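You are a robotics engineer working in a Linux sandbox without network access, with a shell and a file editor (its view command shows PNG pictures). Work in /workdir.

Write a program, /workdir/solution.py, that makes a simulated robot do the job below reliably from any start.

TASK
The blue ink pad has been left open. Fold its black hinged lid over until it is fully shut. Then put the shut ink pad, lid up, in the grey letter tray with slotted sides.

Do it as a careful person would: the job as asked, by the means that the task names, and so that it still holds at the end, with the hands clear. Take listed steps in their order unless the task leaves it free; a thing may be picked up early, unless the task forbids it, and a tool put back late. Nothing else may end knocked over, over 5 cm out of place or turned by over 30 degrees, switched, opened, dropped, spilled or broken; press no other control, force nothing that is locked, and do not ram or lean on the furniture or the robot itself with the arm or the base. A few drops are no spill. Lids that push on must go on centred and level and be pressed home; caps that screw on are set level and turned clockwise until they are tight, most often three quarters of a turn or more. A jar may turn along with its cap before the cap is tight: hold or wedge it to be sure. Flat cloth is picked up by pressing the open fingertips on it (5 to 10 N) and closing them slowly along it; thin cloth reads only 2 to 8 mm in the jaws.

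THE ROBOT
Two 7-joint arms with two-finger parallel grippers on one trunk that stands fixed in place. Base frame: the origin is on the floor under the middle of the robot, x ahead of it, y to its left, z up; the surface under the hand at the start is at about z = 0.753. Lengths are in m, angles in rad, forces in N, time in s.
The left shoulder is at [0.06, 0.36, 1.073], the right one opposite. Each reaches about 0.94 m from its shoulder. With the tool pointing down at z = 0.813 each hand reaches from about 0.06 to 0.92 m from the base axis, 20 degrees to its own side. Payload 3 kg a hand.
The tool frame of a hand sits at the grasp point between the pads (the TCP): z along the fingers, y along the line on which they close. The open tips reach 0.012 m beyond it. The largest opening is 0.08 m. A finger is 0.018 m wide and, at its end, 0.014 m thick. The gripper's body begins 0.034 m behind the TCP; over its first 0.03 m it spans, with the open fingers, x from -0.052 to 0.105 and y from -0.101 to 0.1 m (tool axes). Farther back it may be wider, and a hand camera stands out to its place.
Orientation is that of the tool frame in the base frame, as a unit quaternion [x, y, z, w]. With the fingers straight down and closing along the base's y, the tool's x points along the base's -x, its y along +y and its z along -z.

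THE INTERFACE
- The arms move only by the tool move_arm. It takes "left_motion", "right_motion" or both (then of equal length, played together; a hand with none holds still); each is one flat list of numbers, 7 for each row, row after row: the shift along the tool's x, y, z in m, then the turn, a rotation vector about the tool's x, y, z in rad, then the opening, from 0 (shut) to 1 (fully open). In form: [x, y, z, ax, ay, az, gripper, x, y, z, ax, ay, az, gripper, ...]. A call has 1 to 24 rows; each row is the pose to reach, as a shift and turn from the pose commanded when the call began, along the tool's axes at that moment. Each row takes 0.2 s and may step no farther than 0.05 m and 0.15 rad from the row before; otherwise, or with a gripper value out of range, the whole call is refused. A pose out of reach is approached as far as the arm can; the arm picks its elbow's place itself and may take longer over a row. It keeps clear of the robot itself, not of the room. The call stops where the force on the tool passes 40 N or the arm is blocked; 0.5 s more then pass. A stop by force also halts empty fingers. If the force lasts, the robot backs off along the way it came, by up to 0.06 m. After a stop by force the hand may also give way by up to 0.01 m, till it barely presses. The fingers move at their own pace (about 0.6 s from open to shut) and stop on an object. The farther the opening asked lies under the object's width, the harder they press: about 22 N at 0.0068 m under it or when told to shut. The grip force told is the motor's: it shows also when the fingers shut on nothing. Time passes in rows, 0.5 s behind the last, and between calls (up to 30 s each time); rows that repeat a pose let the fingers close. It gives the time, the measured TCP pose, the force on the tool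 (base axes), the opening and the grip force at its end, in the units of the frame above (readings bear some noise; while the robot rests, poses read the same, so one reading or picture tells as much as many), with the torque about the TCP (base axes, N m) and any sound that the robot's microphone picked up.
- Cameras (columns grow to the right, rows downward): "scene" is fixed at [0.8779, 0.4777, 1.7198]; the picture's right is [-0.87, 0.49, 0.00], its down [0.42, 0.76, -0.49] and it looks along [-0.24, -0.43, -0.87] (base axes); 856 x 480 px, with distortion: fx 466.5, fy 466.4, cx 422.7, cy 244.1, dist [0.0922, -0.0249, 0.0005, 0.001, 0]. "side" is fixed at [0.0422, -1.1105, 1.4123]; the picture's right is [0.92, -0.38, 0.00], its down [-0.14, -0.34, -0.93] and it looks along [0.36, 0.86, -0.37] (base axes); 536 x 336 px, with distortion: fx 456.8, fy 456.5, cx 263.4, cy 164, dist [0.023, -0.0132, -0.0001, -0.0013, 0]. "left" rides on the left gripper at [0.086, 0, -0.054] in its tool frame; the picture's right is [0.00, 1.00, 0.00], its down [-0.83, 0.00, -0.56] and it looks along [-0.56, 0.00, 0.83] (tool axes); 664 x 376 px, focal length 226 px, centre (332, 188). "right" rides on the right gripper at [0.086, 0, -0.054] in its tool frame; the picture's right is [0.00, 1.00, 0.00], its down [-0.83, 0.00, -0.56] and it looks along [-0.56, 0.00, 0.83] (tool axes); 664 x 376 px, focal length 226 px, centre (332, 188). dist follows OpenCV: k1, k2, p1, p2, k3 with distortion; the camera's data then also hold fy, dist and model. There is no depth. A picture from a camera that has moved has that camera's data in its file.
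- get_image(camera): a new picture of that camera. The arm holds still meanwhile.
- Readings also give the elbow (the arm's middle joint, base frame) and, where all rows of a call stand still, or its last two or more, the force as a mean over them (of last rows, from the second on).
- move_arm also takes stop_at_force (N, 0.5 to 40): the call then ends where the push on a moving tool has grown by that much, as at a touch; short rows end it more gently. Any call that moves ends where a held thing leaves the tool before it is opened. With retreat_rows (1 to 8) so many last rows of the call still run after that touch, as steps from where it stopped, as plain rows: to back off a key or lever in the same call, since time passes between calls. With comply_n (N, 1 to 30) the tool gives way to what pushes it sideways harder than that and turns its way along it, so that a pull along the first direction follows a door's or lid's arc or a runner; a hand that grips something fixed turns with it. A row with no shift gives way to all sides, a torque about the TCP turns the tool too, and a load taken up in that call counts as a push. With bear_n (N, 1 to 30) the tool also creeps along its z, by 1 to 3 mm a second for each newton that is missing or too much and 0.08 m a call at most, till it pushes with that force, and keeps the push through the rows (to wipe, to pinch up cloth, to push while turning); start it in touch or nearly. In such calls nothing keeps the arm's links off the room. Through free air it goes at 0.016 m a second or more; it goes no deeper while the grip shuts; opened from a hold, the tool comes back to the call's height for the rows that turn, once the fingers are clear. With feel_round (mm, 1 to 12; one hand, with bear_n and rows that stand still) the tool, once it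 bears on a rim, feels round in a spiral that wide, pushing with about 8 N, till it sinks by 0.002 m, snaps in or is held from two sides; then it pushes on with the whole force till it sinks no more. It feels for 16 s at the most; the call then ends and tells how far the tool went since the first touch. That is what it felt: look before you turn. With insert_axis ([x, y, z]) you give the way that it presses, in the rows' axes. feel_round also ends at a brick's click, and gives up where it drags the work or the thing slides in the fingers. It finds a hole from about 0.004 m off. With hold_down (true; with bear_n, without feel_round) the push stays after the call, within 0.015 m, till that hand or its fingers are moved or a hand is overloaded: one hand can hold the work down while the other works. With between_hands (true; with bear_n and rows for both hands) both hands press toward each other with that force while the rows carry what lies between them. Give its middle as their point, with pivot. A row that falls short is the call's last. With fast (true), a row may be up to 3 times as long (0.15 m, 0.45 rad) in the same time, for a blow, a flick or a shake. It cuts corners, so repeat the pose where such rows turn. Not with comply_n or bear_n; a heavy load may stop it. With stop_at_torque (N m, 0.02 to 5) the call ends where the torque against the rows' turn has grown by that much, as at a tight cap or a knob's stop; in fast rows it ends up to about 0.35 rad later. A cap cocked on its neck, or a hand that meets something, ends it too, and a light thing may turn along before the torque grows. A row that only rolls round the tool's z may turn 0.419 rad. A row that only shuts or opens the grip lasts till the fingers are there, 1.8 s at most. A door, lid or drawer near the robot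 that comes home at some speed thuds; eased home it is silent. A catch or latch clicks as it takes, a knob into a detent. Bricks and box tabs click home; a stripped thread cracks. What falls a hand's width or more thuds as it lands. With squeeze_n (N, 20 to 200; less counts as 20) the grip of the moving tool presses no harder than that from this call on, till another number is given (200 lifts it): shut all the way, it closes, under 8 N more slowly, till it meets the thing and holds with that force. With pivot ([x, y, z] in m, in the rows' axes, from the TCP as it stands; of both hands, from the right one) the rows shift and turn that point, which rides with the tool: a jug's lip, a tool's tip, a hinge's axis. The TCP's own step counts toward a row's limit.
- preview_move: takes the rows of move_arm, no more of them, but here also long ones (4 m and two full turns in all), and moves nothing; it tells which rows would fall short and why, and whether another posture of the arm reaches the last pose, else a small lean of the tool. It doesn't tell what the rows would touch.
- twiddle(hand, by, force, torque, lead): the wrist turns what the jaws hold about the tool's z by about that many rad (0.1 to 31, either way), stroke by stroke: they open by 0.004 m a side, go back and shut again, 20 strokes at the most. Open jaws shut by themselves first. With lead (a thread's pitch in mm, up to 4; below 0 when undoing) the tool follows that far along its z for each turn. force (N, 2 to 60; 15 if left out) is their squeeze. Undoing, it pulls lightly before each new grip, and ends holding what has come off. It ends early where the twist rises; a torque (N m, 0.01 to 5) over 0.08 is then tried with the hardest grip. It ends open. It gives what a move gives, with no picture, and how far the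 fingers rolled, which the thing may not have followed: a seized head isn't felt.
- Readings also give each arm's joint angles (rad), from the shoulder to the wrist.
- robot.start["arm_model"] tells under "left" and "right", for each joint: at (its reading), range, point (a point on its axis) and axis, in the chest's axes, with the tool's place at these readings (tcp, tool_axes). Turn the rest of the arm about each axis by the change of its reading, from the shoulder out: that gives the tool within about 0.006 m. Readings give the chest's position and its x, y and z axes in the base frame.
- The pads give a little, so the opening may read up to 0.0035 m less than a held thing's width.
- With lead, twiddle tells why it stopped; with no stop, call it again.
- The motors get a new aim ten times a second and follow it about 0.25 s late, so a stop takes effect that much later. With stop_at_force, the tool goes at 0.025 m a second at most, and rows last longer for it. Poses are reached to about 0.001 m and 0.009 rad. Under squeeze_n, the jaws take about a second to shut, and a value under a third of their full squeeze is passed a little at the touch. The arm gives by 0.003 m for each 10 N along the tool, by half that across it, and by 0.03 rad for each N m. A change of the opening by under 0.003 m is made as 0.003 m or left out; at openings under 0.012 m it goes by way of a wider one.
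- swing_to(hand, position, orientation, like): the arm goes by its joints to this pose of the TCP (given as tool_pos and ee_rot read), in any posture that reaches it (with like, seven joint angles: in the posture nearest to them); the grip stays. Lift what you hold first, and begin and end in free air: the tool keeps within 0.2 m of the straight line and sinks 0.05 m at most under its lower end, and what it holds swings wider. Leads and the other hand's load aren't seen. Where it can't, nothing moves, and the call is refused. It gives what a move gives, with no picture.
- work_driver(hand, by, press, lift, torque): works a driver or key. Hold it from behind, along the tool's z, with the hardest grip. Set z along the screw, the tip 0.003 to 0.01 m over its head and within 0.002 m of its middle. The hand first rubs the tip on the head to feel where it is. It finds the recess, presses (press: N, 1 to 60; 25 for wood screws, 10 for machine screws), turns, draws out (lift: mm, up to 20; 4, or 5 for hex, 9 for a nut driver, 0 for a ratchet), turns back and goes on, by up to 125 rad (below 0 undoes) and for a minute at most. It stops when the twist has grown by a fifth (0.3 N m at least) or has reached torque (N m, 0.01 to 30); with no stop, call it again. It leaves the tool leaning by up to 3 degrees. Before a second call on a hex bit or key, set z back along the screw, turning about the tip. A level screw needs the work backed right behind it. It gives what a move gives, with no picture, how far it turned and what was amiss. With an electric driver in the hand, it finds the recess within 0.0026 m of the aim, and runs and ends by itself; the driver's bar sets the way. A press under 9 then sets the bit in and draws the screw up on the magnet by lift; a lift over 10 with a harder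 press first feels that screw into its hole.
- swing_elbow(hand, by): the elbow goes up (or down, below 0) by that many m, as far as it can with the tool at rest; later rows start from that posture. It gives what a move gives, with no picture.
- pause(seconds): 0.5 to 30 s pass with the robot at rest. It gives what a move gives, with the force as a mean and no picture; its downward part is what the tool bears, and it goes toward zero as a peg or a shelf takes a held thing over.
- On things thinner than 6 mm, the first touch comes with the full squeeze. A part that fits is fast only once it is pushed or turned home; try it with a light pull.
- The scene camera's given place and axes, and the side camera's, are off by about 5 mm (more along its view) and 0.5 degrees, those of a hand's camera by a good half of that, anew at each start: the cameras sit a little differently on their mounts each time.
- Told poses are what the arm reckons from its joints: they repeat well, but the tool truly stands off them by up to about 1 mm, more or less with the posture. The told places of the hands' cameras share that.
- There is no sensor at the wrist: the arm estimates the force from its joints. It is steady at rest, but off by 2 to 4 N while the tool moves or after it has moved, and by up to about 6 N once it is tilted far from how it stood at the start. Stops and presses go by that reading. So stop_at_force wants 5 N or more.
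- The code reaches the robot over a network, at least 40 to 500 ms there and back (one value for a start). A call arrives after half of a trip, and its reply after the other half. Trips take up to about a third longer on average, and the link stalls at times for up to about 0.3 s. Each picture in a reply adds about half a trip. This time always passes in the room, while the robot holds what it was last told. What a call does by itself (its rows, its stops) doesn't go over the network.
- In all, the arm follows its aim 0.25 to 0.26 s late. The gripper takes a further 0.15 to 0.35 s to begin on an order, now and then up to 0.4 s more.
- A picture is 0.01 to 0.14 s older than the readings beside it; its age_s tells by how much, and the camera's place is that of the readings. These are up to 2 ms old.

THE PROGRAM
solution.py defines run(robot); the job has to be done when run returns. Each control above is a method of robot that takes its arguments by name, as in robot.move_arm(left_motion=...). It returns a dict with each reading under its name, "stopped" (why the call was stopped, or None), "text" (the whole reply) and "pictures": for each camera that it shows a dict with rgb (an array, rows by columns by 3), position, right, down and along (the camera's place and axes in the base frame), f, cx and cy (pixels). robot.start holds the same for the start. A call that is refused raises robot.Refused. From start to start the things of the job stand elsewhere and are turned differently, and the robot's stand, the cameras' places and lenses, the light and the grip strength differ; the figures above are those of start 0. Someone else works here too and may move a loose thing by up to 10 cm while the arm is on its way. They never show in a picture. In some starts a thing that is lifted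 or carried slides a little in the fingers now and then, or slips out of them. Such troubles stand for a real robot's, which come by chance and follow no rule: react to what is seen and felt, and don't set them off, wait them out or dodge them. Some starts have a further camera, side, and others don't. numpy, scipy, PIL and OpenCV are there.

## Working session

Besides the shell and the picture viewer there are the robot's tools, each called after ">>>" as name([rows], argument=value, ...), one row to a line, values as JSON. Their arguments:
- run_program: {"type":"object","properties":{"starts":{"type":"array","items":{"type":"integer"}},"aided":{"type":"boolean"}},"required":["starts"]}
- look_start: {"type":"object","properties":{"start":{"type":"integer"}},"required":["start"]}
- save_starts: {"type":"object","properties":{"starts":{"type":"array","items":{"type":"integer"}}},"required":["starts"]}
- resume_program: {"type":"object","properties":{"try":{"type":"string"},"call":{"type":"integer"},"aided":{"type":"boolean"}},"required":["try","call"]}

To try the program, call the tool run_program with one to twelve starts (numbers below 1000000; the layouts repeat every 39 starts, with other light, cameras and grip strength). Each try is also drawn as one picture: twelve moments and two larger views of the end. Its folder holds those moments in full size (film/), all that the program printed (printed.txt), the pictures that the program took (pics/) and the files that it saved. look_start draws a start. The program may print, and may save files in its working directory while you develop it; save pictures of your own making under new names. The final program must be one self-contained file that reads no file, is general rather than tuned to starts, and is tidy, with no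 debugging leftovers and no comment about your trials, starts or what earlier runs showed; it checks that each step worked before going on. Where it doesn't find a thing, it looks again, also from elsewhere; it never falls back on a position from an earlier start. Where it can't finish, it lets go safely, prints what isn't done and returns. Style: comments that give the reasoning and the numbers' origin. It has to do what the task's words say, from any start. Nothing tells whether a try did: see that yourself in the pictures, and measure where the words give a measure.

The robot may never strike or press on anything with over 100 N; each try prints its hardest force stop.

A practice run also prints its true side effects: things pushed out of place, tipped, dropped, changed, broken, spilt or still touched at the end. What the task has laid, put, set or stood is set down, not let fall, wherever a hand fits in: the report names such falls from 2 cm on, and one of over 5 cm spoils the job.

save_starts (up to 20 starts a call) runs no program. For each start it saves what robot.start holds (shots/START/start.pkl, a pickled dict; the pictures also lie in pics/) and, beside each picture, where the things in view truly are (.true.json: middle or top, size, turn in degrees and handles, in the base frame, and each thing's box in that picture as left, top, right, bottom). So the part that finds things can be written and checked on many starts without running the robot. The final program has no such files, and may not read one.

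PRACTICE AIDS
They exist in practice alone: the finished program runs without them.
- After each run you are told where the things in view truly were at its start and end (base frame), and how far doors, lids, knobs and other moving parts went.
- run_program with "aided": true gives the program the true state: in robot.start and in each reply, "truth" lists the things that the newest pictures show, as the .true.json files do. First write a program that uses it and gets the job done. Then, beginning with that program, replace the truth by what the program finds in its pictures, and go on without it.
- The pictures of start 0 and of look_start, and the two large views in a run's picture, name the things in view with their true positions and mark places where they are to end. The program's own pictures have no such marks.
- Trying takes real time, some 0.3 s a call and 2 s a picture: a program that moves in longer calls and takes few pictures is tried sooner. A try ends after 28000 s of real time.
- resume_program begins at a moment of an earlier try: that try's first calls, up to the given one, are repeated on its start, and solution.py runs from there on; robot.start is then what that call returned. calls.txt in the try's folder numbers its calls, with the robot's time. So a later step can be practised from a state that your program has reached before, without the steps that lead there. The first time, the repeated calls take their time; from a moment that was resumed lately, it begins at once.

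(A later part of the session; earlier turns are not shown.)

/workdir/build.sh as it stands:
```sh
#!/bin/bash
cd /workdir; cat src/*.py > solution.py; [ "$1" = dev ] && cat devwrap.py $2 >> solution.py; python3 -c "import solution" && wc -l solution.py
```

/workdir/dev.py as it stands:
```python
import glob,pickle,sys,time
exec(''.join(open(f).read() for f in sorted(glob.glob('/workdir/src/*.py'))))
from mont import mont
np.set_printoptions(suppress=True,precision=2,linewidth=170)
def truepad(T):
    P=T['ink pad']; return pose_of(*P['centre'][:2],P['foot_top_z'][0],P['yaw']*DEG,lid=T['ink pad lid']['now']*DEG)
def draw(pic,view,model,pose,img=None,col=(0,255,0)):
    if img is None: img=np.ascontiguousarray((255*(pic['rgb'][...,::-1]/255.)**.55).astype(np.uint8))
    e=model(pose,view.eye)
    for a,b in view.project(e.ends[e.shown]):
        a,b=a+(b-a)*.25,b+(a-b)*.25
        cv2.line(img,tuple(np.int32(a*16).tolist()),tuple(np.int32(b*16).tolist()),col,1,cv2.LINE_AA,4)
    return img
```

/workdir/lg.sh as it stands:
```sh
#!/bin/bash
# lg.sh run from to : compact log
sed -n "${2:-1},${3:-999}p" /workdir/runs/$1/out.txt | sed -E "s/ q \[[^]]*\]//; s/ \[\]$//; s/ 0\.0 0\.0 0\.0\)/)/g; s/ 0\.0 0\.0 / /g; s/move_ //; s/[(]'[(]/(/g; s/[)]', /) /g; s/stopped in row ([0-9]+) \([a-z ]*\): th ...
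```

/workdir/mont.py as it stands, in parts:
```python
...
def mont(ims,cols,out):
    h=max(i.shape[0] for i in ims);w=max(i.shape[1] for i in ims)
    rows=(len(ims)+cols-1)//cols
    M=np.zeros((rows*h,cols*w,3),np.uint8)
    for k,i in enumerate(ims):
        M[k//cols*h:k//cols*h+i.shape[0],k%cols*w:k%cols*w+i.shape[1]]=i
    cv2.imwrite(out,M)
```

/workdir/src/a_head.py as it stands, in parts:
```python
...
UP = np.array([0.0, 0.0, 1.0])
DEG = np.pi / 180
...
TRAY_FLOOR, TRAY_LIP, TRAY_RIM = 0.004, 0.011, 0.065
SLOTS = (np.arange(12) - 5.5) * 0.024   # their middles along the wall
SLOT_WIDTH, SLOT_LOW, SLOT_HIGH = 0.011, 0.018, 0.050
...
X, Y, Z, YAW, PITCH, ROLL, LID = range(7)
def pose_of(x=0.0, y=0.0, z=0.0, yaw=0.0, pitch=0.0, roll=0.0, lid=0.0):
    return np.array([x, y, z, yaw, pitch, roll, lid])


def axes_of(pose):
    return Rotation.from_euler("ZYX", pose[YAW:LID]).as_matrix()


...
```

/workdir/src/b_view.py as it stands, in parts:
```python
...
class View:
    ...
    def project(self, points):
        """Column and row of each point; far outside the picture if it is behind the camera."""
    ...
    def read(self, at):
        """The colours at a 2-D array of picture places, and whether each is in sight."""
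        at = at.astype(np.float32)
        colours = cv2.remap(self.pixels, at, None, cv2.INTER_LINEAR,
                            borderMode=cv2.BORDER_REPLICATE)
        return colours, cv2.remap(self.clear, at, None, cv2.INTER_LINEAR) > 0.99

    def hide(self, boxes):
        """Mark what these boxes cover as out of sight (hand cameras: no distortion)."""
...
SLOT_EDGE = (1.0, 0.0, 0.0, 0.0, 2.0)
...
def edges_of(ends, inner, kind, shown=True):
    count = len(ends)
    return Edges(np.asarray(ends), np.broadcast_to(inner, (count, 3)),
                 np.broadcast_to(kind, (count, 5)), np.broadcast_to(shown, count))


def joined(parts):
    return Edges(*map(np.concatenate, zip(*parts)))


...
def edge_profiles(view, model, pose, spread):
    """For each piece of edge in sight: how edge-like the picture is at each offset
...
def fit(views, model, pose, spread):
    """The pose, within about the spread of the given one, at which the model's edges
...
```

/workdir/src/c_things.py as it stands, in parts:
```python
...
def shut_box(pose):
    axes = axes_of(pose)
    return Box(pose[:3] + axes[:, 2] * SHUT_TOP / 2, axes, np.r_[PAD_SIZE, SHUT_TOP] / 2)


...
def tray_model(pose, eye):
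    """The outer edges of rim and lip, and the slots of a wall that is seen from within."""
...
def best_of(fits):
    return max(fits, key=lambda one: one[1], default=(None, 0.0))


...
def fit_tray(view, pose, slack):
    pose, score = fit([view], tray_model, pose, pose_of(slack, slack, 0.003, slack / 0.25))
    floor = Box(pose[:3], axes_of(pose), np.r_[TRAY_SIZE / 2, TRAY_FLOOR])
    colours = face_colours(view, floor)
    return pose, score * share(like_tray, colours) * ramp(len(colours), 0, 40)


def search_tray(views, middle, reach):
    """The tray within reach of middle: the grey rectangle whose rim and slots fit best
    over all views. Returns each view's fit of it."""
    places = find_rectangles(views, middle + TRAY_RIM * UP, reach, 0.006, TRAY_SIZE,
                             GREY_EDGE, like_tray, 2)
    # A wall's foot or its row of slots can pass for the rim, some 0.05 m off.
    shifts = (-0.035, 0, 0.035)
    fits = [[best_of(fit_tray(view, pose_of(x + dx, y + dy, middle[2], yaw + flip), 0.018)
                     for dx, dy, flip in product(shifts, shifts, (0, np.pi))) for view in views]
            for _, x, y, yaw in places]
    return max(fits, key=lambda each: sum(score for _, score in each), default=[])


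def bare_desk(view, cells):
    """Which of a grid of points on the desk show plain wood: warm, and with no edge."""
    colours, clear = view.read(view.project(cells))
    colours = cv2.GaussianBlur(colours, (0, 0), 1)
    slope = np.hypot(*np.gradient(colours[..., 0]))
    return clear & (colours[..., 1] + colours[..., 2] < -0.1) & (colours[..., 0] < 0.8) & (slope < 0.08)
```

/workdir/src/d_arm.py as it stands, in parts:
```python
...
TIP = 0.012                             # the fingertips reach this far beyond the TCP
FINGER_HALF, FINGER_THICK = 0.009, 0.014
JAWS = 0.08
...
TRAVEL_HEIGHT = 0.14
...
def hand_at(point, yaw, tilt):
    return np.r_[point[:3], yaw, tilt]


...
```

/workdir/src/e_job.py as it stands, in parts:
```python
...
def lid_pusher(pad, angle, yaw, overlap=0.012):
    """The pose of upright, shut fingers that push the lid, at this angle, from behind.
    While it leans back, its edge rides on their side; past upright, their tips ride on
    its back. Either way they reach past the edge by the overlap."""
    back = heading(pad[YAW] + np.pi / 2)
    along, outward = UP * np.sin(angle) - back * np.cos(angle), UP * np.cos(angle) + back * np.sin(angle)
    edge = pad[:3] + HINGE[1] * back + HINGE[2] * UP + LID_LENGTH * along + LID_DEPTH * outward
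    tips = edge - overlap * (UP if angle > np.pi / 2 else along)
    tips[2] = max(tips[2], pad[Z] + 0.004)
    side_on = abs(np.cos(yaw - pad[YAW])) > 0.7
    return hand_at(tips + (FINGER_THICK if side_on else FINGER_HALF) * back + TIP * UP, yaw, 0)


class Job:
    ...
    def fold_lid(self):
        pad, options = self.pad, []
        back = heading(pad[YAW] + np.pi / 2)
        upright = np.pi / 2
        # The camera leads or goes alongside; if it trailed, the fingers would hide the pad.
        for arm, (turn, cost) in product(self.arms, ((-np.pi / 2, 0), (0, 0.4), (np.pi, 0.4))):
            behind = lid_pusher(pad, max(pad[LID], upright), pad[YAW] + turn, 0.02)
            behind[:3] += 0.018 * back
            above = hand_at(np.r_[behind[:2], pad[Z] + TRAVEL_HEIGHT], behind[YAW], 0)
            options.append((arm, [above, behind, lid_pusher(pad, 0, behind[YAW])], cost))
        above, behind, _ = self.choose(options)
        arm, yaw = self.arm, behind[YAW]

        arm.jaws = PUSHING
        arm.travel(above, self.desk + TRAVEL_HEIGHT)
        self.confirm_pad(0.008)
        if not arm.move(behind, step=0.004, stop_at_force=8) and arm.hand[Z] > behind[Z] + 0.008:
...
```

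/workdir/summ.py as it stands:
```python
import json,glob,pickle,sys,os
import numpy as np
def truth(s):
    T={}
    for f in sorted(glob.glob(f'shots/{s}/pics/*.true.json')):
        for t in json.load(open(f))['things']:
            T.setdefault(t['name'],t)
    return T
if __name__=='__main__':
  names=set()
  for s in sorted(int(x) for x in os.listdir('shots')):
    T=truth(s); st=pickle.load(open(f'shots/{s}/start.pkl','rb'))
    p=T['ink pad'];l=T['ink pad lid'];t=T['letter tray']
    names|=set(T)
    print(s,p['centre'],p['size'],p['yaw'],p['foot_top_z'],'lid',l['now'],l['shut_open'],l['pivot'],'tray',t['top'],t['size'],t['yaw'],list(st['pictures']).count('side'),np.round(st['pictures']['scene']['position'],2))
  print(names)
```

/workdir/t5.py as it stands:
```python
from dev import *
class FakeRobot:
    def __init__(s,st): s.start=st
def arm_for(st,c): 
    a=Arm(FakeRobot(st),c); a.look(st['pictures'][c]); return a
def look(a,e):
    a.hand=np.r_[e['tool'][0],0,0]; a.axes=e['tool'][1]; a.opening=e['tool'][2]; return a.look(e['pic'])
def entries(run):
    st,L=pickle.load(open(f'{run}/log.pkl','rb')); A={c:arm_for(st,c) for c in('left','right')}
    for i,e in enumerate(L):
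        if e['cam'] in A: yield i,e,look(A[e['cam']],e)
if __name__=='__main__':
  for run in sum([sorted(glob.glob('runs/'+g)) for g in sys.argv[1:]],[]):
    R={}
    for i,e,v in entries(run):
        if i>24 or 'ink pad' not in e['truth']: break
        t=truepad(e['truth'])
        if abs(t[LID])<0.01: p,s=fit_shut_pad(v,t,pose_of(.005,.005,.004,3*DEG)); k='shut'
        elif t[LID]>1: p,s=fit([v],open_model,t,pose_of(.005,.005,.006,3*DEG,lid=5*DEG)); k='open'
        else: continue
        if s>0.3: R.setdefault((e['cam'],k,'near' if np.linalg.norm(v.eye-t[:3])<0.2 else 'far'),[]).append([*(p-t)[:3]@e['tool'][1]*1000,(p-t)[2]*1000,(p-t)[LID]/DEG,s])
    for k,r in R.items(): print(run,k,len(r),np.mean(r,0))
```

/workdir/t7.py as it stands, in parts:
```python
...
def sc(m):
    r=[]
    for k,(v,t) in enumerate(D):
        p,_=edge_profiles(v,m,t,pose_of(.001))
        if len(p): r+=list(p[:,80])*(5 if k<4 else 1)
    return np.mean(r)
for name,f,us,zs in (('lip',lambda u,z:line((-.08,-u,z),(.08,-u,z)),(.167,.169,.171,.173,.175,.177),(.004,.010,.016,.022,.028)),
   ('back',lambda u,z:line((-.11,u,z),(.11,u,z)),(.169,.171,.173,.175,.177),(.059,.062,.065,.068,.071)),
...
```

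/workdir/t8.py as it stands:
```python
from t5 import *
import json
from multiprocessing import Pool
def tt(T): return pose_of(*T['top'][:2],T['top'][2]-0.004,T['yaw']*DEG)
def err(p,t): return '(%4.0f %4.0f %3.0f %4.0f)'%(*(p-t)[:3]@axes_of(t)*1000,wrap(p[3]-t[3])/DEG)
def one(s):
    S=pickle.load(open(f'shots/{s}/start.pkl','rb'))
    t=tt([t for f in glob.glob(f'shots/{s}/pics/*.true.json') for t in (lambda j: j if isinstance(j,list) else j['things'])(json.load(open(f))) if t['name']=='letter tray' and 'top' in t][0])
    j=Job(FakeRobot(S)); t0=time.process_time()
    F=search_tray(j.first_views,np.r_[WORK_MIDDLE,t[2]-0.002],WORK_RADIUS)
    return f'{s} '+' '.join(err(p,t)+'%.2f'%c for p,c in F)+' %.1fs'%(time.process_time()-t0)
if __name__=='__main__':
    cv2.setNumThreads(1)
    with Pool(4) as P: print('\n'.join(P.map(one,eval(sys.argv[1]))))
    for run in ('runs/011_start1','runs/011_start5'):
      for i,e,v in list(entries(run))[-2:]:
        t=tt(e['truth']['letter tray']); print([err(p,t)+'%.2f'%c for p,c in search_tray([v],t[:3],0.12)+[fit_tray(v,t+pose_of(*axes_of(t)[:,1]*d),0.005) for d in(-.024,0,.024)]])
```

```bash
cd /workdir && cat > t9.py <<'EOF'
from t5 import *
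from t8 import tt,err
ims=[]
for run in ('runs/011_start1','runs/011_start5'):
    i,e,v=list(entries(run))[-2]
    t=tt(e['truth']['letter tray']); b=shut_box(truepad(e['truth'])); v.hide([b._replace(half=b.half+.003)])
    p,s=fit([v],tray_model,t,pose_of(.003,.003,.002,.01)); print(err(p,t),s,fit_tray(v,t,.003)[1])
    pr,_=edge_profiles(v,tray_model,p,pose_of(.001)); print(pr[:,80])
    img=np.ascontiguousarray((255*(e['pic']['rgb'][...,::-1]/255.)**.55).astype(np.uint8)); img=cv2.resize(img,None,fx=2,fy=2,interpolation=cv2.INTER_CUBIC)
    E=tray_model(p,v.eye)
    for a,b in v.project(E.ends[E.shown])*2+.5:
        for q in(a,b): cv2.circle(img,tuple(np.int32(np.round(q)).tolist()),1,(0,255,0),-1)
    img[cv2.resize(v.clear,None,fx=2,fy=2)<.5,2]=120
    ims.append(img)
mont(ims,1,'v/a.png')
EOF
python3 t9.py
```

```text
(  -1    7  -4    0) 0.5844364682114059 0.4895504648036855
[0.53 0.73 0.73 0.73 0.73 0.7  0.66 0.61 0.63 0.62 0.6  0.53 0.21 0.16 0.16 0.25 0.18 0.04 0.   0.   0.   0.26 0.53 0.57 0.64 0.68 0.77 0.77 0.77 0.76 0.76 0.75 0.75
 0.31 0.78 0.76 0.73 0.76 0.76 0.76 0.74 0.7  0.66 0.71 0.67 0.53 0.71 0.74 0.67 0.74 0.85 0.87 0.87 0.86 0.69 0.63 0.18]
(  -2    6  -5    0) 0.6552913017845103 0.5720731502099341
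[0.54 0.73 0.73 0.74 0.74 0.74 0.74 0.65 0.6  0.64 0.65 0.56 0.3  0.2  0.37 0.62 0.68 0.69 0.7  0.67 0.56 0.59 0.62 0.72 0.75 0.77 0.77 0.78 0.77 0.77 0.75 0.23 0.68
 0.68 0.72 0.74 0.72 0.71 0.66 0.66 0.66 0.68 0.69 0.53 0.75 0.74 0.72 0.77 0.85 0.86 0.87 0.85 0.71 0.63 0.29 0.18]
```

View /workdir/v/a.png

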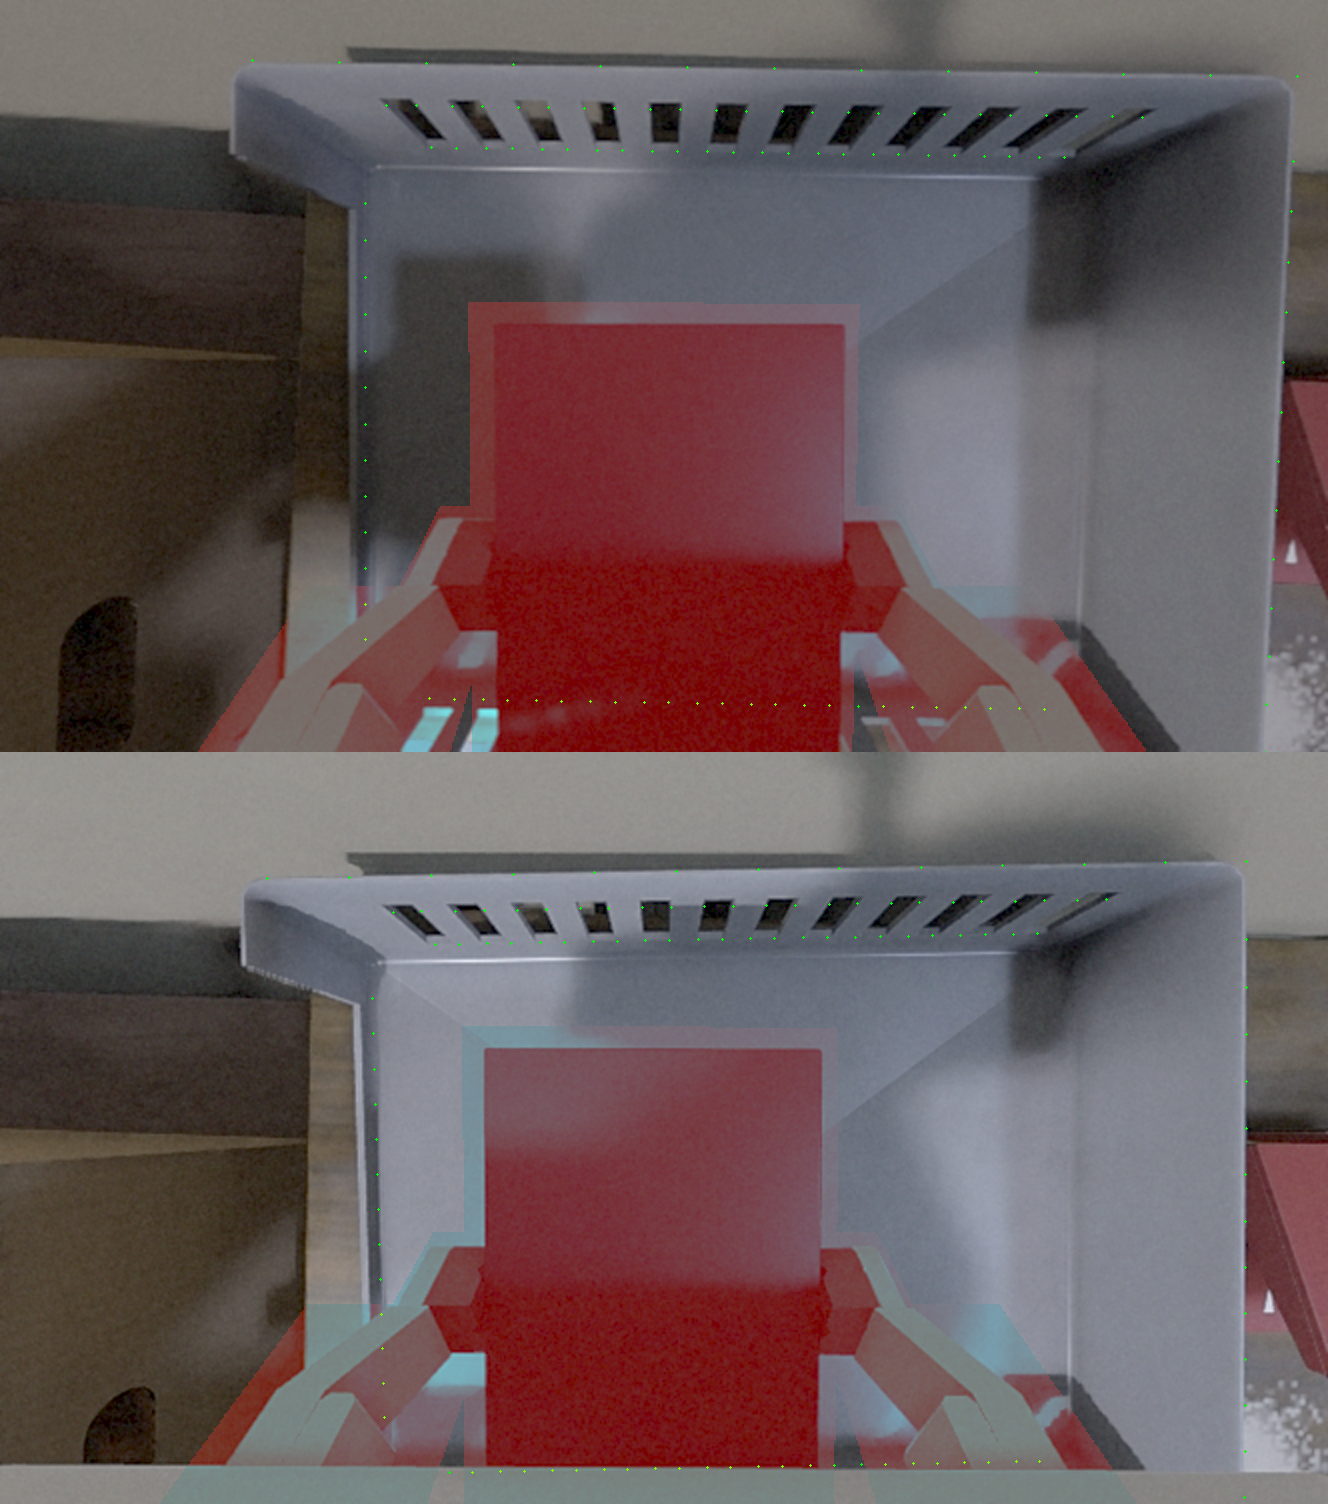

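```bash
cd /workdir && cat > t10.py <<'EOF'
exec(open('t7.py').read().split("for name,f,us")[0])
def slots(side,off,pitch,x=.122,w=.011):
    def m(pose,eye):
        ax=axes_of(pose); S=(np.arange(12)-5.5)*pitch+off; le=(eye-pose[:3])@ax
        E=joined([edges_of([[(side*x,y+e,SLOT_LOW+.003),(side*x,y+e,SLOT_HIGH)] for y in S],[(side*x,y,.034) for y in S],SLOT_EDGE,side*(side*x-le[0])>.25*le[2]) for e in(-w/2,w/2)])
        return E._replace(ends=pose[:3]+E.ends@ax.T,inner=pose[:3]+E.inner@ax.T)
    return m
offs=np.arange(-8,9,2)/1000; print(offs*1000)
for side in(-1,1):
    for pitch in(.0235,.024,.0245): print(side,pitch,np.array([sc(slots(side,o,pitch)) for o in offs]))
EOF
python3 t10.py
```

```text
[-8. -6. -4. -2.  0.  2.  4.  6.  8.]
-1 0.0235 [0.05 0.04 0.07 0.14 0.28 0.47 0.61 0.6  0.47]
-1 0.024 [0.04 0.04 0.07 0.14 0.28 0.45 0.6  0.62 0.48]
-1 0.0245 [0.05 0.06 0.1  0.18 0.29 0.41 0.51 0.54 0.46]
1 0.0235 [0.17 0.15 0.16 0.14 0.12 0.12 0.26 0.39 0.29]
1 0.024 [0.15 0.18 0.13 0.07 0.08 0.13 0.19 0.38 0.34]
1 0.0245 [0.16 0.13 0.06 0.06 0.09 0.14 0.18 0.28 0.35]
```

```bash
cd /workdir && python3 - <<'EOF'
p='src/a_head.py'; s=open(p).read()
s=s.replace("SLOTS = (np.arange(12) - 5.5) * 0.024   # their middles along the wall","SLOTS = np.linspace(-0.1255, 0.1365, 12)    # their middles along the wall")
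open(p,'w').write(s)
p='src/c_things.py'; s=open(p).read()
a=s.index("    # A wall's foot or its row"); b=s.index("def bare_desk")
s=s[:a]+'''    # A wall's foot or its row of slots can pass for the rim. That puts the rectangle
    # some 0.05 m off, or crosswise.
    shifts = (-0.035, 0, 0.035)
    guesses = [pose_of(x + dx, y + dy, middle[2], yaw + quarter * np.pi / 2)
               for (_, x, y, yaw), dx, dy, quarter in product(places, shifts, shifts, range(4))]
    poses = [best_of(fit_tray(view, guess, 0.018) for guess in guesses)[0] for view in views if guesses]
    return max(([fit_tray(view, pose, 0.01) for view in views] for pose in poses),
               key=lambda fits: sum(score for _, score in fits), default=[])


'''+s[b:]
open(p,'w').write(s)
s=open('t8.py').read()
s=s.replace("t=tt(e['truth']['letter tray']);","t=tt(e['truth']['letter tray']); b=shut_box(truepad(e['truth'])); v.hide([b._replace(half=b.half+.003)]);").replace("Pool(4)","Pool(2)")
open('t8.py','w').write(s)
EOF
time python3 t8.py 'range(28)'
```

```text
0 (   3   -5   1    0)0.68 (   3    3   3   -1)0.59 (   5   10  -4   -0)0.61 4.5s
1 (   2   -1   1    1)0.65 (   5    3   1    0)0.60 (  -6   13  -2    0)0.62 5.6s
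2 (   3    1   2   -0)0.67 (   2    2  -1   -0)0.62 (   9    0  -3   -0)0.64 5.9s
3 (   3    2   3    0)0.68 (   4    5   3   -2)0.42 (   5   -7   1    0)0.64 5.3s
4 (   4    3   3    0)0.68 (   6    4   5   -0)0.66 (   5   14   1    0)0.60 5.8s
5 (   1   -1  -1    1)0.62 (  -2   -1  -0    0)0.61 (  -5    8   4    0)0.64 5.4s
6 (   3   -2   4   -0)0.67 (  15   -4   8    0)0.64 (  16    8   4    0)0.54 5.2s
7 (   3   -2   1   -0)0.67 (   6    1   0   -1)0.62 (  11   -5  -5   -0)0.63 5.8s
8 (   2   -1   1    1)0.66 (  11    5   2   -1)0.45 (  -2    5   1   -1)0.62 5.5s
9 (   3    1   2   -0)0.64 (   4   -4  -0    0)0.46 (   4   11  -1   -0)0.47 5.3s
10 (   5   -1   3    0)0.66 (   7    5   0   -0)0.59 (  -9   -4   9   -0)0.60 5.8s
11 (   2    1   2   -0)0.69 (   3   -5  -1    1)0.39 ( -13   13  -5    0)0.62 5.6s
12 (   3   -1  -1    0)0.67 (   4    3   4    0)0.65 (  -4   -5   4    1)0.65 6.1s
13 (   6    1   0   -0)0.65 (   7   -0  -1   -1)0.70 (   6   -1   7   -0)0.61 5.5s
14 (   6   -4   5   -1)0.59 (   3    0   4   -2)0.64 (   9   -4   2    1)0.65 5.1s
15 (   6   -2   3    0)0.63 (  11   -6  -1   -0)0.60 (   6    1  -6    0)0.66 5.5s
16 (   6   -1   4    0)0.64 (  11    7   6    0)0.41 (  13    1  -3   -1)0.64 5.3s
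17 (   0   -2   2    1)0.69 (   2   -7   1   -1)0.58 (  -2   -4   6    1)0.62 5.1s
18 (   3   -1   3    0)0.66 (   9    8   5    0)0.61 (  -5   -5  -2   -0)0.60 6.0s
19 (   4   -4   0    1)0.66 (   5    4   4    0)0.51 (  13   -4   4    0)0.69 6.0s
20 (   2    0   1    0)0.68 (   2   -5   4    0)0.62 (  -4    4   3   -0)0.53 5.7s
21 (   1   -2   1   -0)0.67 (  -2    2   3   -0)0.60 (  -8    9  -3   -0)0.48 6.0s
22 (   3   -4   4   -0)0.67 (   2    6   4   -1)0.59 (   2    7   5   -1)0.62 5.9s
23 (  -3   -0   1    0)0.59 (  -6   -4   4    1)0.64 ( -10  -14  -5    1)0.56 5.8s
24 (   4   -0   1   -0)0.66 (   5    5   3   -0)0.60 (   8   -8   4   -0)0.61 5.9s
25 (   1   -1   3   -0)0.55 (  10    5   5   -0)0.48 (   9   -5   0   -0)0.53 6.3s
26 (   3   -1   3   -0)0.64 (   6    6   5   -1)0.65 (   4  -14   2   -0)0.62 6.4s
27 (   4   -2   1    1)0.59 (   6    2   2    0)0.67 (  24    3  -5    1)0.39 6.2s
['(   1    2  -0    1)0.55', '(   0  -23  -1    0)0.35', '(   1    2  -0    0)0.55', '(  -0   25  -2    0)0.47']
['(   1    2   0    0)0.64', '(   0  -22  -1   -2)0.34', '(   1    2  -0    0)0.64', '(   0   19  -0    1)0.17']
['(   0   -1  -1    0)0.66', '(  -0  -25  -3    0)0.42', '(   0   -1  -1    0)0.66', '(  -1   23  -3    0)0.41']
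['(  -3    0   0    0)0.52', '(  -3  -19   7   -2)0.35', '(  -1   -0   0    1)0.53', '(   0   21  -3    2)0.24']
real	1m48.886s
user	2m59.241s
sys	0m1.289s
```

```bash
cd /workdir && python3 - <<'EOF'
p='src/e_job.py'; s=open(p).read()
s=s.replace('''    side_on = abs(np.cos(yaw - pad[YAW])) > 0.7
    return hand_at(tips + (FINGER_THICK if side_on else FINGER_HALF) * back + TIP * UP, yaw, 0)''','''    return hand_at(tips + FINGER_HALF * back + TIP * UP, yaw, 0)''')
s=s.replace('''        # The camera leads or goes alongside; if it trailed, the fingers would hide the pad.
        for arm, (turn, cost) in product(self.arms, ((-np.pi / 2, 0), (0, 0.4), (np.pi, 0.4))):''','''        # The fingers push with a flat flank. The camera's is better, as the pad stays in sight.
        for arm, (turn, cost) in product(self.arms, ((-np.pi / 2, 0), (np.pi / 2, 1))):''')
s=s.replace("above = hand_at(np.r_[behind[:2], pad[Z] + TRAVEL_HEIGHT], behind[YAW], 0)","above = hand_at(np.r_[behind[:2], pad[Z] + TRAVEL_HEIGHT], behind[YAW], cost * 20 * DEG)")
open(p,'w').write(s)
p='src/d_arm.py'; s=open(p).read()
s=s.replace("FINGER_HALF, FINGER_THICK = 0.009, 0.014","FINGER_HALF = 0.009")
open(p,'w').write(s)
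EOF
cat > sm.py <<'EOF'
import sys,glob,re
# one line per try: truth at each picture, with fit scores and setbacks
for d in sum([sorted(glob.glob('runs/'+g)) for g in sys.argv[1:]],[]):
    o=[]
    for l in open(d+'/out.txt'):
        m=re.search(r'PIC (\d+) (\w)\w* TRUE \[(.*), (.*)\] z(\S+) y(\S+) t(\S+) lid(\S+)',l)
        if m: T=[float(x) for x in m.groups()[2:]]; o.append(f'| {m[1]}{m[2]} L{T[5]:.0f}')
        elif '*' in l and 'pad' in l.split()[1]:
            m=re.search(r"\('\(([^)]*)\)', ([\d.]+)\)",l)
            if m and (float(m[2])>.2 or 'confirm' in l): q=[float(x) for x in m[1].split()]; o.append('%s%.2f(%.0f,%.0f)'%(l.split()[1].split('_')[1][0],float(m[2]),1000*((q[0]-T[0])**2+(q[1]-T[1])**2)**.5,1000*(q[2]-T[2])))
        elif l.startswith('!!'): o.append('!!'+l.split("'")[1][-18:])
        elif l.startswith('>>') and l.split()[1] in('press_lid','relay_spot','pick_up','put_down'): o.append(l.split()[1].upper())
    print(d[5:],' '.join(o).replace('0.','.'))
EOF
./build.sh dev
```

```text
1126 solution.py
```

>>> run_program(starts=[14,1,6,3], aided=true)

```text
start 14: the program ran to its end; ended at 106 s after 39 calls; force stops 0; side effects: none; picture: runs/012_start14/film.png
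truly, at the start (base frame, m): ink pad lid middle [0.537, -0.157, 0.791], turned to 125.2 degrees (shut 0.0, open 178.0); ink pad middle [0.568, -0.212, 0.761], turned 30.0 degrees; letter tray top [0.827, 0.34, 0.758], turned -133.0 degrees; rubber stamp middle [0.606, 0.107, 0.793], turned -56.0 degrees; loose order slip middle [0.624, 0.27, 0.755], its own corners [[0.561, 0.281, 0.755], [0.635, 0.206, 0.755], [0.687, 0.259, 0.755], [0.613, 0.333, 0.755]], 100% lying open; loose job slip middle [0.707, 0.024, 0.755], its own corners [[0.645, 0.038, 0.755], [0.715, -0.04, 0.755], [0.77, 0.01, 0.755], [0.7, 0.088, 0.755]], 100% lying open; slip pad middle [0.762, 0.119, 0.758], turned -41.0 degrees
truly, at the end (base frame, m): ink pad lid middle [0.799, 0.362, 0.775], turned to -0.0 degrees (shut 0.0, open 178.0); ink pad middle [0.799, 0.362, 0.765], turned 47.0 degrees; letter tray top [0.827, 0.34, 0.758], turned -133.0 degrees; letter tray middle [0.827, 0.34, 0.787], turned -133.0 degrees; loose order slip middle [0.624, 0.27, 0.755], its own corners [[0.561, 0.281, 0.755], [0.635, 0.206, 0.755], [0.687, 0.259, 0.755], [0.613, 0.333, 0.755]], 100% lying open; slip pad middle [0.762, 0.119, 0.758], turned -41.0 degrees; rubber stamp middle [0.606, 0.107, 0.793], turned -56.0 degrees; loose job slip middle [0.707, 0.024, 0.755], its own corners [[0.645, 0.038, 0.755], [0.715, -0.04, 0.755], [0.77, 0.01, 0.755], [0.7, 0.088, 0.755]], 100% lying open; punch lever middle [1.001, 0.153, 0.81], turned to -0.0 degrees (shut 0.0, open 17.0); punch pins middle [1.008, 0.16, 0.788], slid to -0.0 (shut 0.0, open 0.009); hole punch middle [1.002, 0.154, 0.774], turned -44.0 degrees; glue stick middle [1.145, 0.153, 0.803], turned -136.0 degrees; box lid middle [0.397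, 0.585, 0.834], turned -46.0 degrees
truly, parts that move: ink pad lid turns from 0 (shut) to 178 (open) degrees: 125.2 at the start, -0 to 125.2 on the way, -0 at the end; punch lever turns from 0 (shut) to 17 (open) degrees: -0 at the start, -0 to -0 on the way, -0 at the end; punch pins slides from 0 (shut) to 9 (open) mm: -0 at the start, -0 to -0 on the way, -0 at the end
Done: the ink pad lies shut, lid up, in the letter tray.

start 1: the program ran to its end; ended at 119 s after 48 calls; force stops 0; side effects: none; picture: runs/012_start1/film.png
truly, at the start (base frame, m): ink pad lid middle [0.699, -0.221, 0.794], turned to 125.2 degrees (shut 0.0, open 178.0); ink pad middle [0.714, -0.159, 0.765], turned 166.0 degrees; letter tray top [0.921, 0.23, 0.762], turned -136.0 degrees; loose order slip middle [0.716, 0.168, 0.758], its own corners [[0.653, 0.182, 0.758], [0.724, 0.105, 0.758], [0.778, 0.155, 0.758], [0.707, 0.232, 0.758]], 100% lying open; rubber stamp middle [0.691, 0.007, 0.797], turned -59.0 degrees; box lid middle [0.502, 0.493, 0.838], turned -49.0 degrees; loose job slip middle [0.789, -0.08, 0.758], its own corners [[0.727, -0.063, 0.758], [0.794, -0.145, 0.758], [0.851, -0.098, 0.758], [0.784, -0.016, 0.758]], 100% lying open; slip pad middle [0.848, 0.012, 0.762], turned -44.0 degrees; letter tray middle [0.921, 0.23, 0.79], turned -136.0 degrees
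truly, at the end (base frame, m): ink pad lid middle [0.719, -0.147, 0.774], turned to -0.0 degrees (shut 0.0, open 178.0); ink pad middle [0.719, -0.147, 0.765], turned 166.0 degrees; letter tray top [0.921, 0.23, 0.762], turned -136.0 degrees; rubber stamp middle [0.691, 0.007, 0.797], turned -59.0 degrees; loose job slip middle [0.794, -0.075, 0.758], its own corners [[0.73, -0.064, 0.758], [0.805, -0.138, 0.758], [0.857, -0.085, 0.758], [0.782, -0.012, 0.758]], 100% lying open; slip pad middle [0.848, 0.012, 0.762], turned -44.0 degrees; loose order slip middle [0.716, 0.168, 0.758], its own corners [[0.653, 0.182, 0.758], [0.724, 0.105, 0.758], [0.778, 0.155, 0.758], [0.707, 0.232, 0.758]], 100% lying open; pen middle [0.93, -0.263, 0.763], turned -64.0 degrees; pencil middle [0.966, -0.244, 0.761], turned -55.0 degrees; paper scrap middle [0.97, -0.361, 0.761], turned -138.0 degrees
truly, parts that move: ink pad lid turns from 0 (shut) to 178 (open) degrees: 125.2 at the start, -0 to 125.2 on the way, -0 at the end; punch lever turns from 0 (shut) to 17 (open) degrees: -0 at the start, -0 to -0 on the way, -0 at the end; punch pins slides from 0 (shut) to 9 (open) mm: -0 at the start, -0 to -0 on the way, -0 at the end
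Looking again: the ink pad is not where it was.
Looking again: the letter tray is not where it was.
Not done: the ink pad is not set down in the tray; neither arm reaches into the letter tray.

start 6: the program ran to its end; ended at 166 s after 71 calls; force stops 0; side effects: none; picture: runs/012_start6/film.png
truly, at the start (base frame, m): ink pad lid middle [0.669, -0.182, 0.782], turned to 125.2 degrees (shut 0.0, open 178.0); ink pad middle [0.718, -0.222, 0.753], turned 51.0 degrees; letter tray top [0.935, 0.321, 0.75], turned -139.0 degrees; rubber stamp middle [0.692, 0.112, 0.785], turned -62.0 degrees; loose order slip middle [0.726, 0.272, 0.746], its own corners [[0.664, 0.289, 0.746], [0.73, 0.208, 0.746], [0.788, 0.254, 0.746], [0.722, 0.336, 0.746]], 100% lying open; slip pad middle [0.849, 0.108, 0.75], turned -47.0 degrees; loose job slip middle [0.785, 0.019, 0.747], its own corners [[0.724, 0.04, 0.746], [0.786, -0.045, 0.746], [0.845, -0.001, 0.746], [0.783, 0.083, 0.746]], 100% lying open; letter tray middle [0.935, 0.321, 0.778], turned -139.0 degrees; box lid middle [0.531, 0.609, 0.826], turned -52.0 degrees
truly, at the end (base frame, m): ink pad lid middle [0.909, 0.346, 0.766], turned to -0.0 degrees (shut 0.0, open 178.0); ink pad middle [0.909, 0.346, 0.757], turned -139.0 degrees; letter tray top [0.935, 0.321, 0.75], turned -139.0 degrees; letter tray middle [0.935, 0.321, 0.779], turned -139.0 degrees; loose order slip middle [0.726, 0.272, 0.746], its own corners [[0.664, 0.289, 0.746], [0.73, 0.208, 0.746], [0.788, 0.254, 0.746], [0.722, 0.336, 0.746]], 100% lying open; slip pad middle [0.849, 0.108, 0.75], turned -47.0 degrees; rubber stamp middle [0.692, 0.112, 0.785], turned -62.0 degrees; loose job slip middle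 [0.785, 0.019, 0.747], its own corners [[0.724, 0.04, 0.746], [0.786, -0.045, 0.746], [0.845, -0.001, 0.746], [0.783, 0.083, 0.746]], 100% lying open; punch lever middle [1.089, 0.118, 0.801], turned to -0.0 degrees (shut 0.0, open 17.0); hole punch middle [1.09, 0.119, 0.766], turned -50.0 degrees; glue stick middle [1.233, 0.104, 0.794], turned -142.0 degrees
truly, parts that move: ink pad lid turns from 0 (shut) to 178 (open) degrees: 125.2 at the start, -0 to 125.2 on the way, -0 at the end; punch lever turns from 0 (shut) to 17 (open) degrees: -0 at the start, -0 to -0 on the way, -0 at the end
Looking again: the ink pad slipped out of the fingers.
Looking again: the ink pad slipped out of the fingers.
Looking again: the ink pad slipped out of the fingers.
Done: the ink pad lies shut, lid up, in the letter tray.

start 3: the program ran to its end; ended at 90 s after 41 calls; force stops 0; side effects: none; picture: runs/012_start3/film.png
truly, at the start (base frame, m): ink pad lid middle [0.409, -0.165, 0.779], turned to 125.2 degrees (shut 0.0, open 178.0); ink pad middle [0.387, -0.106, 0.75], turned -160.0 degrees; letter tray top [0.934, 0.121, 0.747], turned 176.0 degrees; paper scrap middle [0.528, -0.311, 0.746], turned 174.0 degrees; rubber stamp middle [0.615, 0.142, 0.782], turned -107.0 degrees; pen middle [0.574, -0.216, 0.748], turned -112.0 degrees; pencil middle [0.612, -0.23, 0.747], turned -103.0 degrees; white tub middle [0.638, -0.449, 0.793], turned 177.0 degrees; loose job slip middle [0.615, 0.011, 0.744], its own corners [[0.586, 0.069, 0.743], [0.57, -0.035, 0.743], [0.644, -0.046, 0.743], [0.659, 0.058, 0.743]], 100% lying open; eraser middle [0.671, -0.292, 0.749], turned -167.0 degrees; slip pad middle [0.723, 0.029, 0.747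], turned -92.0 degrees; loose order slip middle [0.751, 0.232, 0.744], its own corners [[0.719, 0.288, 0.743], [0.709, 0.184, 0.743], [0.783, 0.176, 0.743], [0.793, 0.281, 0.743]], 100% lying open; paper scrap middle [0.746, -0.336, 0.745], turned -147.0 degrees; hand brush middle [0.657, -0.591, 0.761], turned 173.0 degrees; paper scrap middle [0.474, -0.622, 0.745], turned 172.0 degrees
truly, at the end (base frame, m): ink pad lid middle [0.914, 0.176, 0.764], turned to -0.0 degrees (shut 0.0, open 178.0); ink pad middle [0.914, 0.176, 0.754], turned -4.0 degrees; letter tray top [0.934, 0.121, 0.747], turned 176.0 degrees; loose order slip middle [0.751, 0.232, 0.744], its own corners [[0.719, 0.288, 0.743], [0.709, 0.184, 0.743], [0.783, 0.176, 0.743], [0.793, 0.281, 0.743]], 100% lying open; letter tray middle [0.934, 0.121, 0.776], turned 176.0 degrees; slip pad middle [0.723, 0.029, 0.747], turned -92.0 degrees; rubber stamp middle [0.615, 0.142, 0.782], turned -107.0 degrees; loose job slip middle [0.615, 0.011, 0.744], its own corners [[0.586, 0.069, 0.743], [0.57, -0.035, 0.743], [0.644, -0.046, 0.743], [0.659, 0.058, 0.743]], 100% lying open; punch lever middle [0.901, -0.133, 0.798], turned to -0.0 degrees (shut 0.0, open 17.0); hole punch middle [0.902, -0.133, 0.763], turned -95.0 degrees; box lid middle [0.849, 0.608, 0.823], turned -97.0 degrees
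truly, parts that move: ink pad lid turns from 0 (shut) to 178 (open) degrees: 125.2 at the start, -0 to 125.5 on the way, -0 at the end; punch lever turns from 0 (shut) to 17 (open) degrees: -0 at the start, -0 to -0 on the way, -0 at the end
Looking again: the ink pad is not where it was.
Done: the ink pad lies shut, lid up, in the letter tray.
```

```bash
cd /workdir && python3 sm.py '012*'; grep -n -A12 '>> put_in_tray' runs/012_start1/out.txt | cut -c1-170; grep search_tray runs/012_start1/out.txt | head -1; python3 - <<'EOF'
import pickle
st,L=pickle.load(open('/workdir/runs/012_start1/log.pkl','rb'))
print([(i,e['by'][-2]) for i,e in enumerate(L)])
EOF
```

```text
012_start1 | 0r L125 o.61(2,-8) | 1r L125 o.44(2,-4) | 2r L125 o.00(1,-4) !!s not where it was | 3r L125 o.64(1,-8) | 4r L125 o.68(3,-4) | 5r L125 o.54(2,-4) | 6r L98 o.77(1,-7) | 7r L3 s.56(0,2) PRESS_LID | 8r L-0 s.60(1,-0) PICK_UP | 9l L-0 s.57(1,0) | 10l L0 | 11l L0 !!s not where it was PUT_DOWN | 12l L-0 s.57(2,0)
012_start14 | 0r L125 o.65(1,-1) | 1r L125 o.74(1,-1) | 2r L125 o.71(1,1) | 3r L92 o.67(1,-1) | 4r L3 s.53(1,5) PRESS_LID | 5r L-0 s.55(1,3) PICK_UP | 6l L-0 s.61(1,1) | 7l L0 | 8l L0 PUT_DOWN | 9l L-0 s.60(1,-0)
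012_start3 | 0l L125 o.65(1,-2) | 1l L125 o.69(1,-1) | 2l L125 o.67(1,-3) | 3l L126 o.02(61,2) !!s not where it was | 4l L126 o.63(2,-2) | 5l L126 o.72(1,0) | 6l L126 o.67(1,-0) | 7l L94 o.61(1,-3) | 8l L-0 s.58(2,1) PICK_UP | 9l L-0 s.59(1,0) | 10l L0 | 11l L-0 PUT_DOWN | 12l L-0 s.64(1,-1)
012_start6 | 0r L125 o.61(1,-6) | 1r L125 o.67(1,-3) | 2r L125 o.66(1,-3) | 3r L94 o.57(1,-3) | 4r L-0 s.58(2,-1) RELAY_SPOT | 5r L-0 | 6s L-0 PICK_UP | 7r L-0 s.54(1,1) | 8r L0 PUT_DOWN !!out of the fingers | 9r L-0 s.43(3,3) PICK_UP | 10l L-0 s.57(1,1) !!out of the fingers | 11l L-0 s.46(1,1) PICK_UP | 12l L-0 s.63(1,0) !!out of the fingers | 13l L-0 s.44(1,1) PICK_UP | 14l L-0 s.63(0,0) | 15l L0 | 16l L0 PUT_DOWN | 17l L-0 s.63(1,-1)
61:>> put_in_tray
62-37 93.1 move_ l [0.893, 0.2518, 0.8855] F [1.9, -2.1, -0.5] 0.0717 q [0.19, 1.059, 0.012, 1.002, -0.663, 0.84, -1.782] []
63-38 PIC 11 left TRUE [0.894, 0.252] z0.868 y-136.0 t1 lid0.0
64-   * search_tray put_in_tray [('(0.9816 0.1710 0.7511 44.2 0.0 0.0 0.0)', 0.53)]
65-   * fit_tray put_in_tray [('(0.9218 0.2281 0.7574 224.5 0.0 0.0 0.0)', 0.5)]
66->> tray_spot
67-!! put_in_tray Setback('the letter tray is not where it was')
68-39 99.7 move_ l [0.7197, -0.1468, 0.8797] F [0.2, -0.7, -1.4] 0.0717 q [0.478, 0.967, 0.262, 1.26, -0.874, 0.517, -2.129] []
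69->> put_down
70-40 103.9 move_ l [0.7179, -0.1469, 0.7947] F [1.5, -1.0, 1.4] 0.0717 q [0.517, 1.134, 0.204, 1.162, -0.913, 0.447, -2.073] []
71-41 109.5 move_ l [0.7184, -0.1464, 0.7748] F [-0.6, -1.2, 0.4] 0.0717 q [0.524, 1.182, 0.19, 1.129, -0.923, 0.424, -2.063] ['stopped in row 24 (left hand): the force o
72-42 110.9 move_ l [0.7184, -0.1464, 0.7747] F [-0.2, -0.9, -0.1] 0.0801 q [0.524, 1.182, 0.19, 1.127, -0.923, 0.422, -2.063] []
73-43 112.4 move_ l [0.7188, -0.1459, 0.8013] F [0.6, -2.5, -1.0] 0.0801 q [0.511, 1.119, 0.206, 1.178, -0.915, 0.44, -2.075] []
   * search_tray find_tray [('(0.9196 0.2291 0.7595 224.6 0.0 0.0 0.0)', 0.65), ('(0.9190 0.2232 0.7595 224.5 0.0 0.0 0.0)', 0.6), ('(0.9340 0.2245 0.7559 224.2 0.0 0.0 0.0)', 0.62)]
[(0, 'look_at'), (1, 'confirm_pad'), (2, 'confirm_pad'), (3, 'look_at'), (4, 'confirm_pad'), (5, 'confirm_pad'), (6, 'confirm_pad'), (7, 'look_at'), (8, 'look_at'), (9, 'confirm_pad'), (10, 'pick_up'), (11, 'put_in_tray'), (12, 'look_at')]
```

```bash
cd /workdir && ./lg.sh 012_start6 20 95 | grep -v -E 'tray_spot|search_open'
```

```text
13 PIC 4 right TRUE [0.725, -0.227] z0.746 y51.0 t0 lid-0.0
   * search_shut_pad find_pad [(0.7234 -0.2269 0.7451 51.1) 0.58)]
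>> relay_spot
14 PIC 5 right TRUE [0.725, -0.227] z0.746 y51.0 t0 lid-0.0
15 PIC 6 scene TRUE [0.725, -0.227] z0.746 y51.0 t0 lid-0.0
<< relay_spot (0.7034 -0.1469 0.7615 -38.2 33.0)
>> pick_up
16 46.6 r [0.723, -0.2256, 0.8798] F [0.4, -1.1, -0.2] 0.0796
17 48.4 r [0.7235, -0.2271, 0.7879] F [0.2, -0.5, 1.3] 0.0796
18 PIC 7 right TRUE [0.725, -0.227] z0.746 y51.0 t0 lid-0.0
   * fit_shut_pad confirm_pad [(0.7246 -0.2280 0.7468 51.1) 0.54)]
19 50.0 r [0.7247, -0.2277, 0.7842] F [0.3, -0.5, 0.2] 0.0796
20 54.5 r [0.7246, -0.2277, 0.7642] F [1.0, -1.1, 0.8] 0.0796
21 56.1 r [0.7246, -0.2277, 0.7642] F [0.4, -1.3, 1.9] 0.0718
22 58.3 r [0.7245, -0.229, 0.8683] F [0.0, 0.0, -2.6] 0.0718
23 PIC 8 right TRUE [0.725, -0.228] z0.85 y51.0 t0 lid0.0
>> sag
<< sag 0.0031
24 62.4 r [0.7023, -0.1472, 0.8661] F [0.3, -0.2, -2.6] 0.0716
>> put_down
25 65.5 r [0.7031, -0.1461, 0.8124] F [0.3, -0.1, -1.6] 0.0223 ['STOP11 held thing left the tool; the comm']
!! put_down Setback('the ink pad slipped out of the fingers')
26 67.4 r [0.7031, -0.1461, 0.8125] F [0.2, 0.0, -1.5] 0.08
27 69.0 r [0.7025, -0.1463, 0.8793] F [0.0, 0.8, -1.3] 0.08
28 70.7 r [0.6323, -0.0909, 0.8933] F [0.0, 0.3, -0.8] 0.08
29 PIC 9 right TRUE [0.706, -0.147] z0.746 y144.0 t0 lid-0.0
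   * search_shut_pad find_pad [(0.7034 -0.1461 0.7485 144.6) 0.43)]
30 77.8 r [0.3578, -0.5066, 1.1422] F [1.3, -0.1, -1.4] 0.08
31 78.9 r [0.3461, -0.5249, 1.1539] F [0.4, 0.9, -0.6] 0.08
>> pick_up
32 84.7 l [0.6288, -0.0276, 0.9415] F [-3.0, 0.6, 1.4] 0.08
33 86.9 l [0.7043, -0.1456, 0.8805] F [-2.7, 0.0, 0.8] 0.08
34 88.8 l [0.7028, -0.1462, 0.7906] F [-1.8, -0.2, 0.4] 0.08
35 PIC 10 left TRUE [0.706, -0.147] z0.746 y144.0 t0 lid-0.0
   * fit_shut_pad confirm_pad [(0.7046 -0.1474 0.7469 -35.7) 0.57)]
36 90.7 l [0.7052, -0.1475, 0.7846] F [-2.4, 1.8, -0.2] 0.08
37 95.2 l [0.7045, -0.1475, 0.7637] F [-3.1, -0.8, 2.9] 0.08
38 97.3 l [0.7045, -0.1474, 0.7638] F [-3.1, -0.8, 2.9] 0.0716
39 99.8 l [0.7044, -0.1476, 0.8675] F [-1.4, -0.3, 1.2] 0.0029 ['STOP7 held thing left the tool; the comman']
!! pick_up Setback('the ink pad slipped out of the fingers')
40 101.8 l [0.7045, -0.1474, 0.8672] F [-1.5, 0.1, 1.0] 0.08
41 103.0 l [0.7041, -0.1475, 0.8798] F [-2.0, 2.7, 1.0] 0.08
42 104.7 l [0.632, -0.0946, 0.893] F [-3.2, -1.4, 0.2] 0.08
43 PIC 11 left TRUE [0.706, -0.14] z0.746 y158.0 t0 lid-0.0
   * search_shut_pad find_pad [(0.7047 -0.1403 0.7471 158.1) 0.46)]
>> pick_up
44 108.0 l [0.7043, -0.1403, 0.8786] F [-1.7, 1.9, -0.6] 0.08
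45 109.8 l [0.7051, -0.1408, 0.7904] F [-3.1, 1.6, -0.6] 0.08
46 PIC 12 left TRUE [0.706, -0.14] z0.746 y158.0 t0 lid-0.0
   * fit_shut_pad confirm_pad [(0.7057 -0.1407 0.7462 -21.7) 0.63)]
47 111.8 l [0.7055, -0.1406, 0.784] F [-2.3, 0.2, -2.1] 0.08
48 116.2 l [0.706, -0.1406, 0.7622] F [-0.1, 0.5, 2.1] 0.08
49 118.4 l [0.7058, -0.1409, 0.7623] F [-1.2, 1.0, 1.6] 0.0716
50 120.2 l [0.7057, -0.1404, 0.8187] F [-2.8, 1.0, 1.0] 0.0216 ['STOP5 held thing left the tool; the comman']
!! pick_up Setback('the ink pad slipped out of the fingers')
51 122.0 l [0.7056, -0.1405, 0.8188] F [-3.9, 1.8, 0.7] 0.08
52 123.8 l [0.7056, -0.1399, 0.88] F [-2.1, 1.0, -1.0] 0.08
53 125.7 l [0.6217, -0.1076, 0.8929] F [0.3, 1.3, 0.8] 0.08
54 PIC 13 left TRUE [0.706, -0.139] z0.746 y159.0 t0 lid-0.0
   * search_shut_pad find_pad [(0.7047 -0.1396 0.7468 159.2) 0.44)]
```

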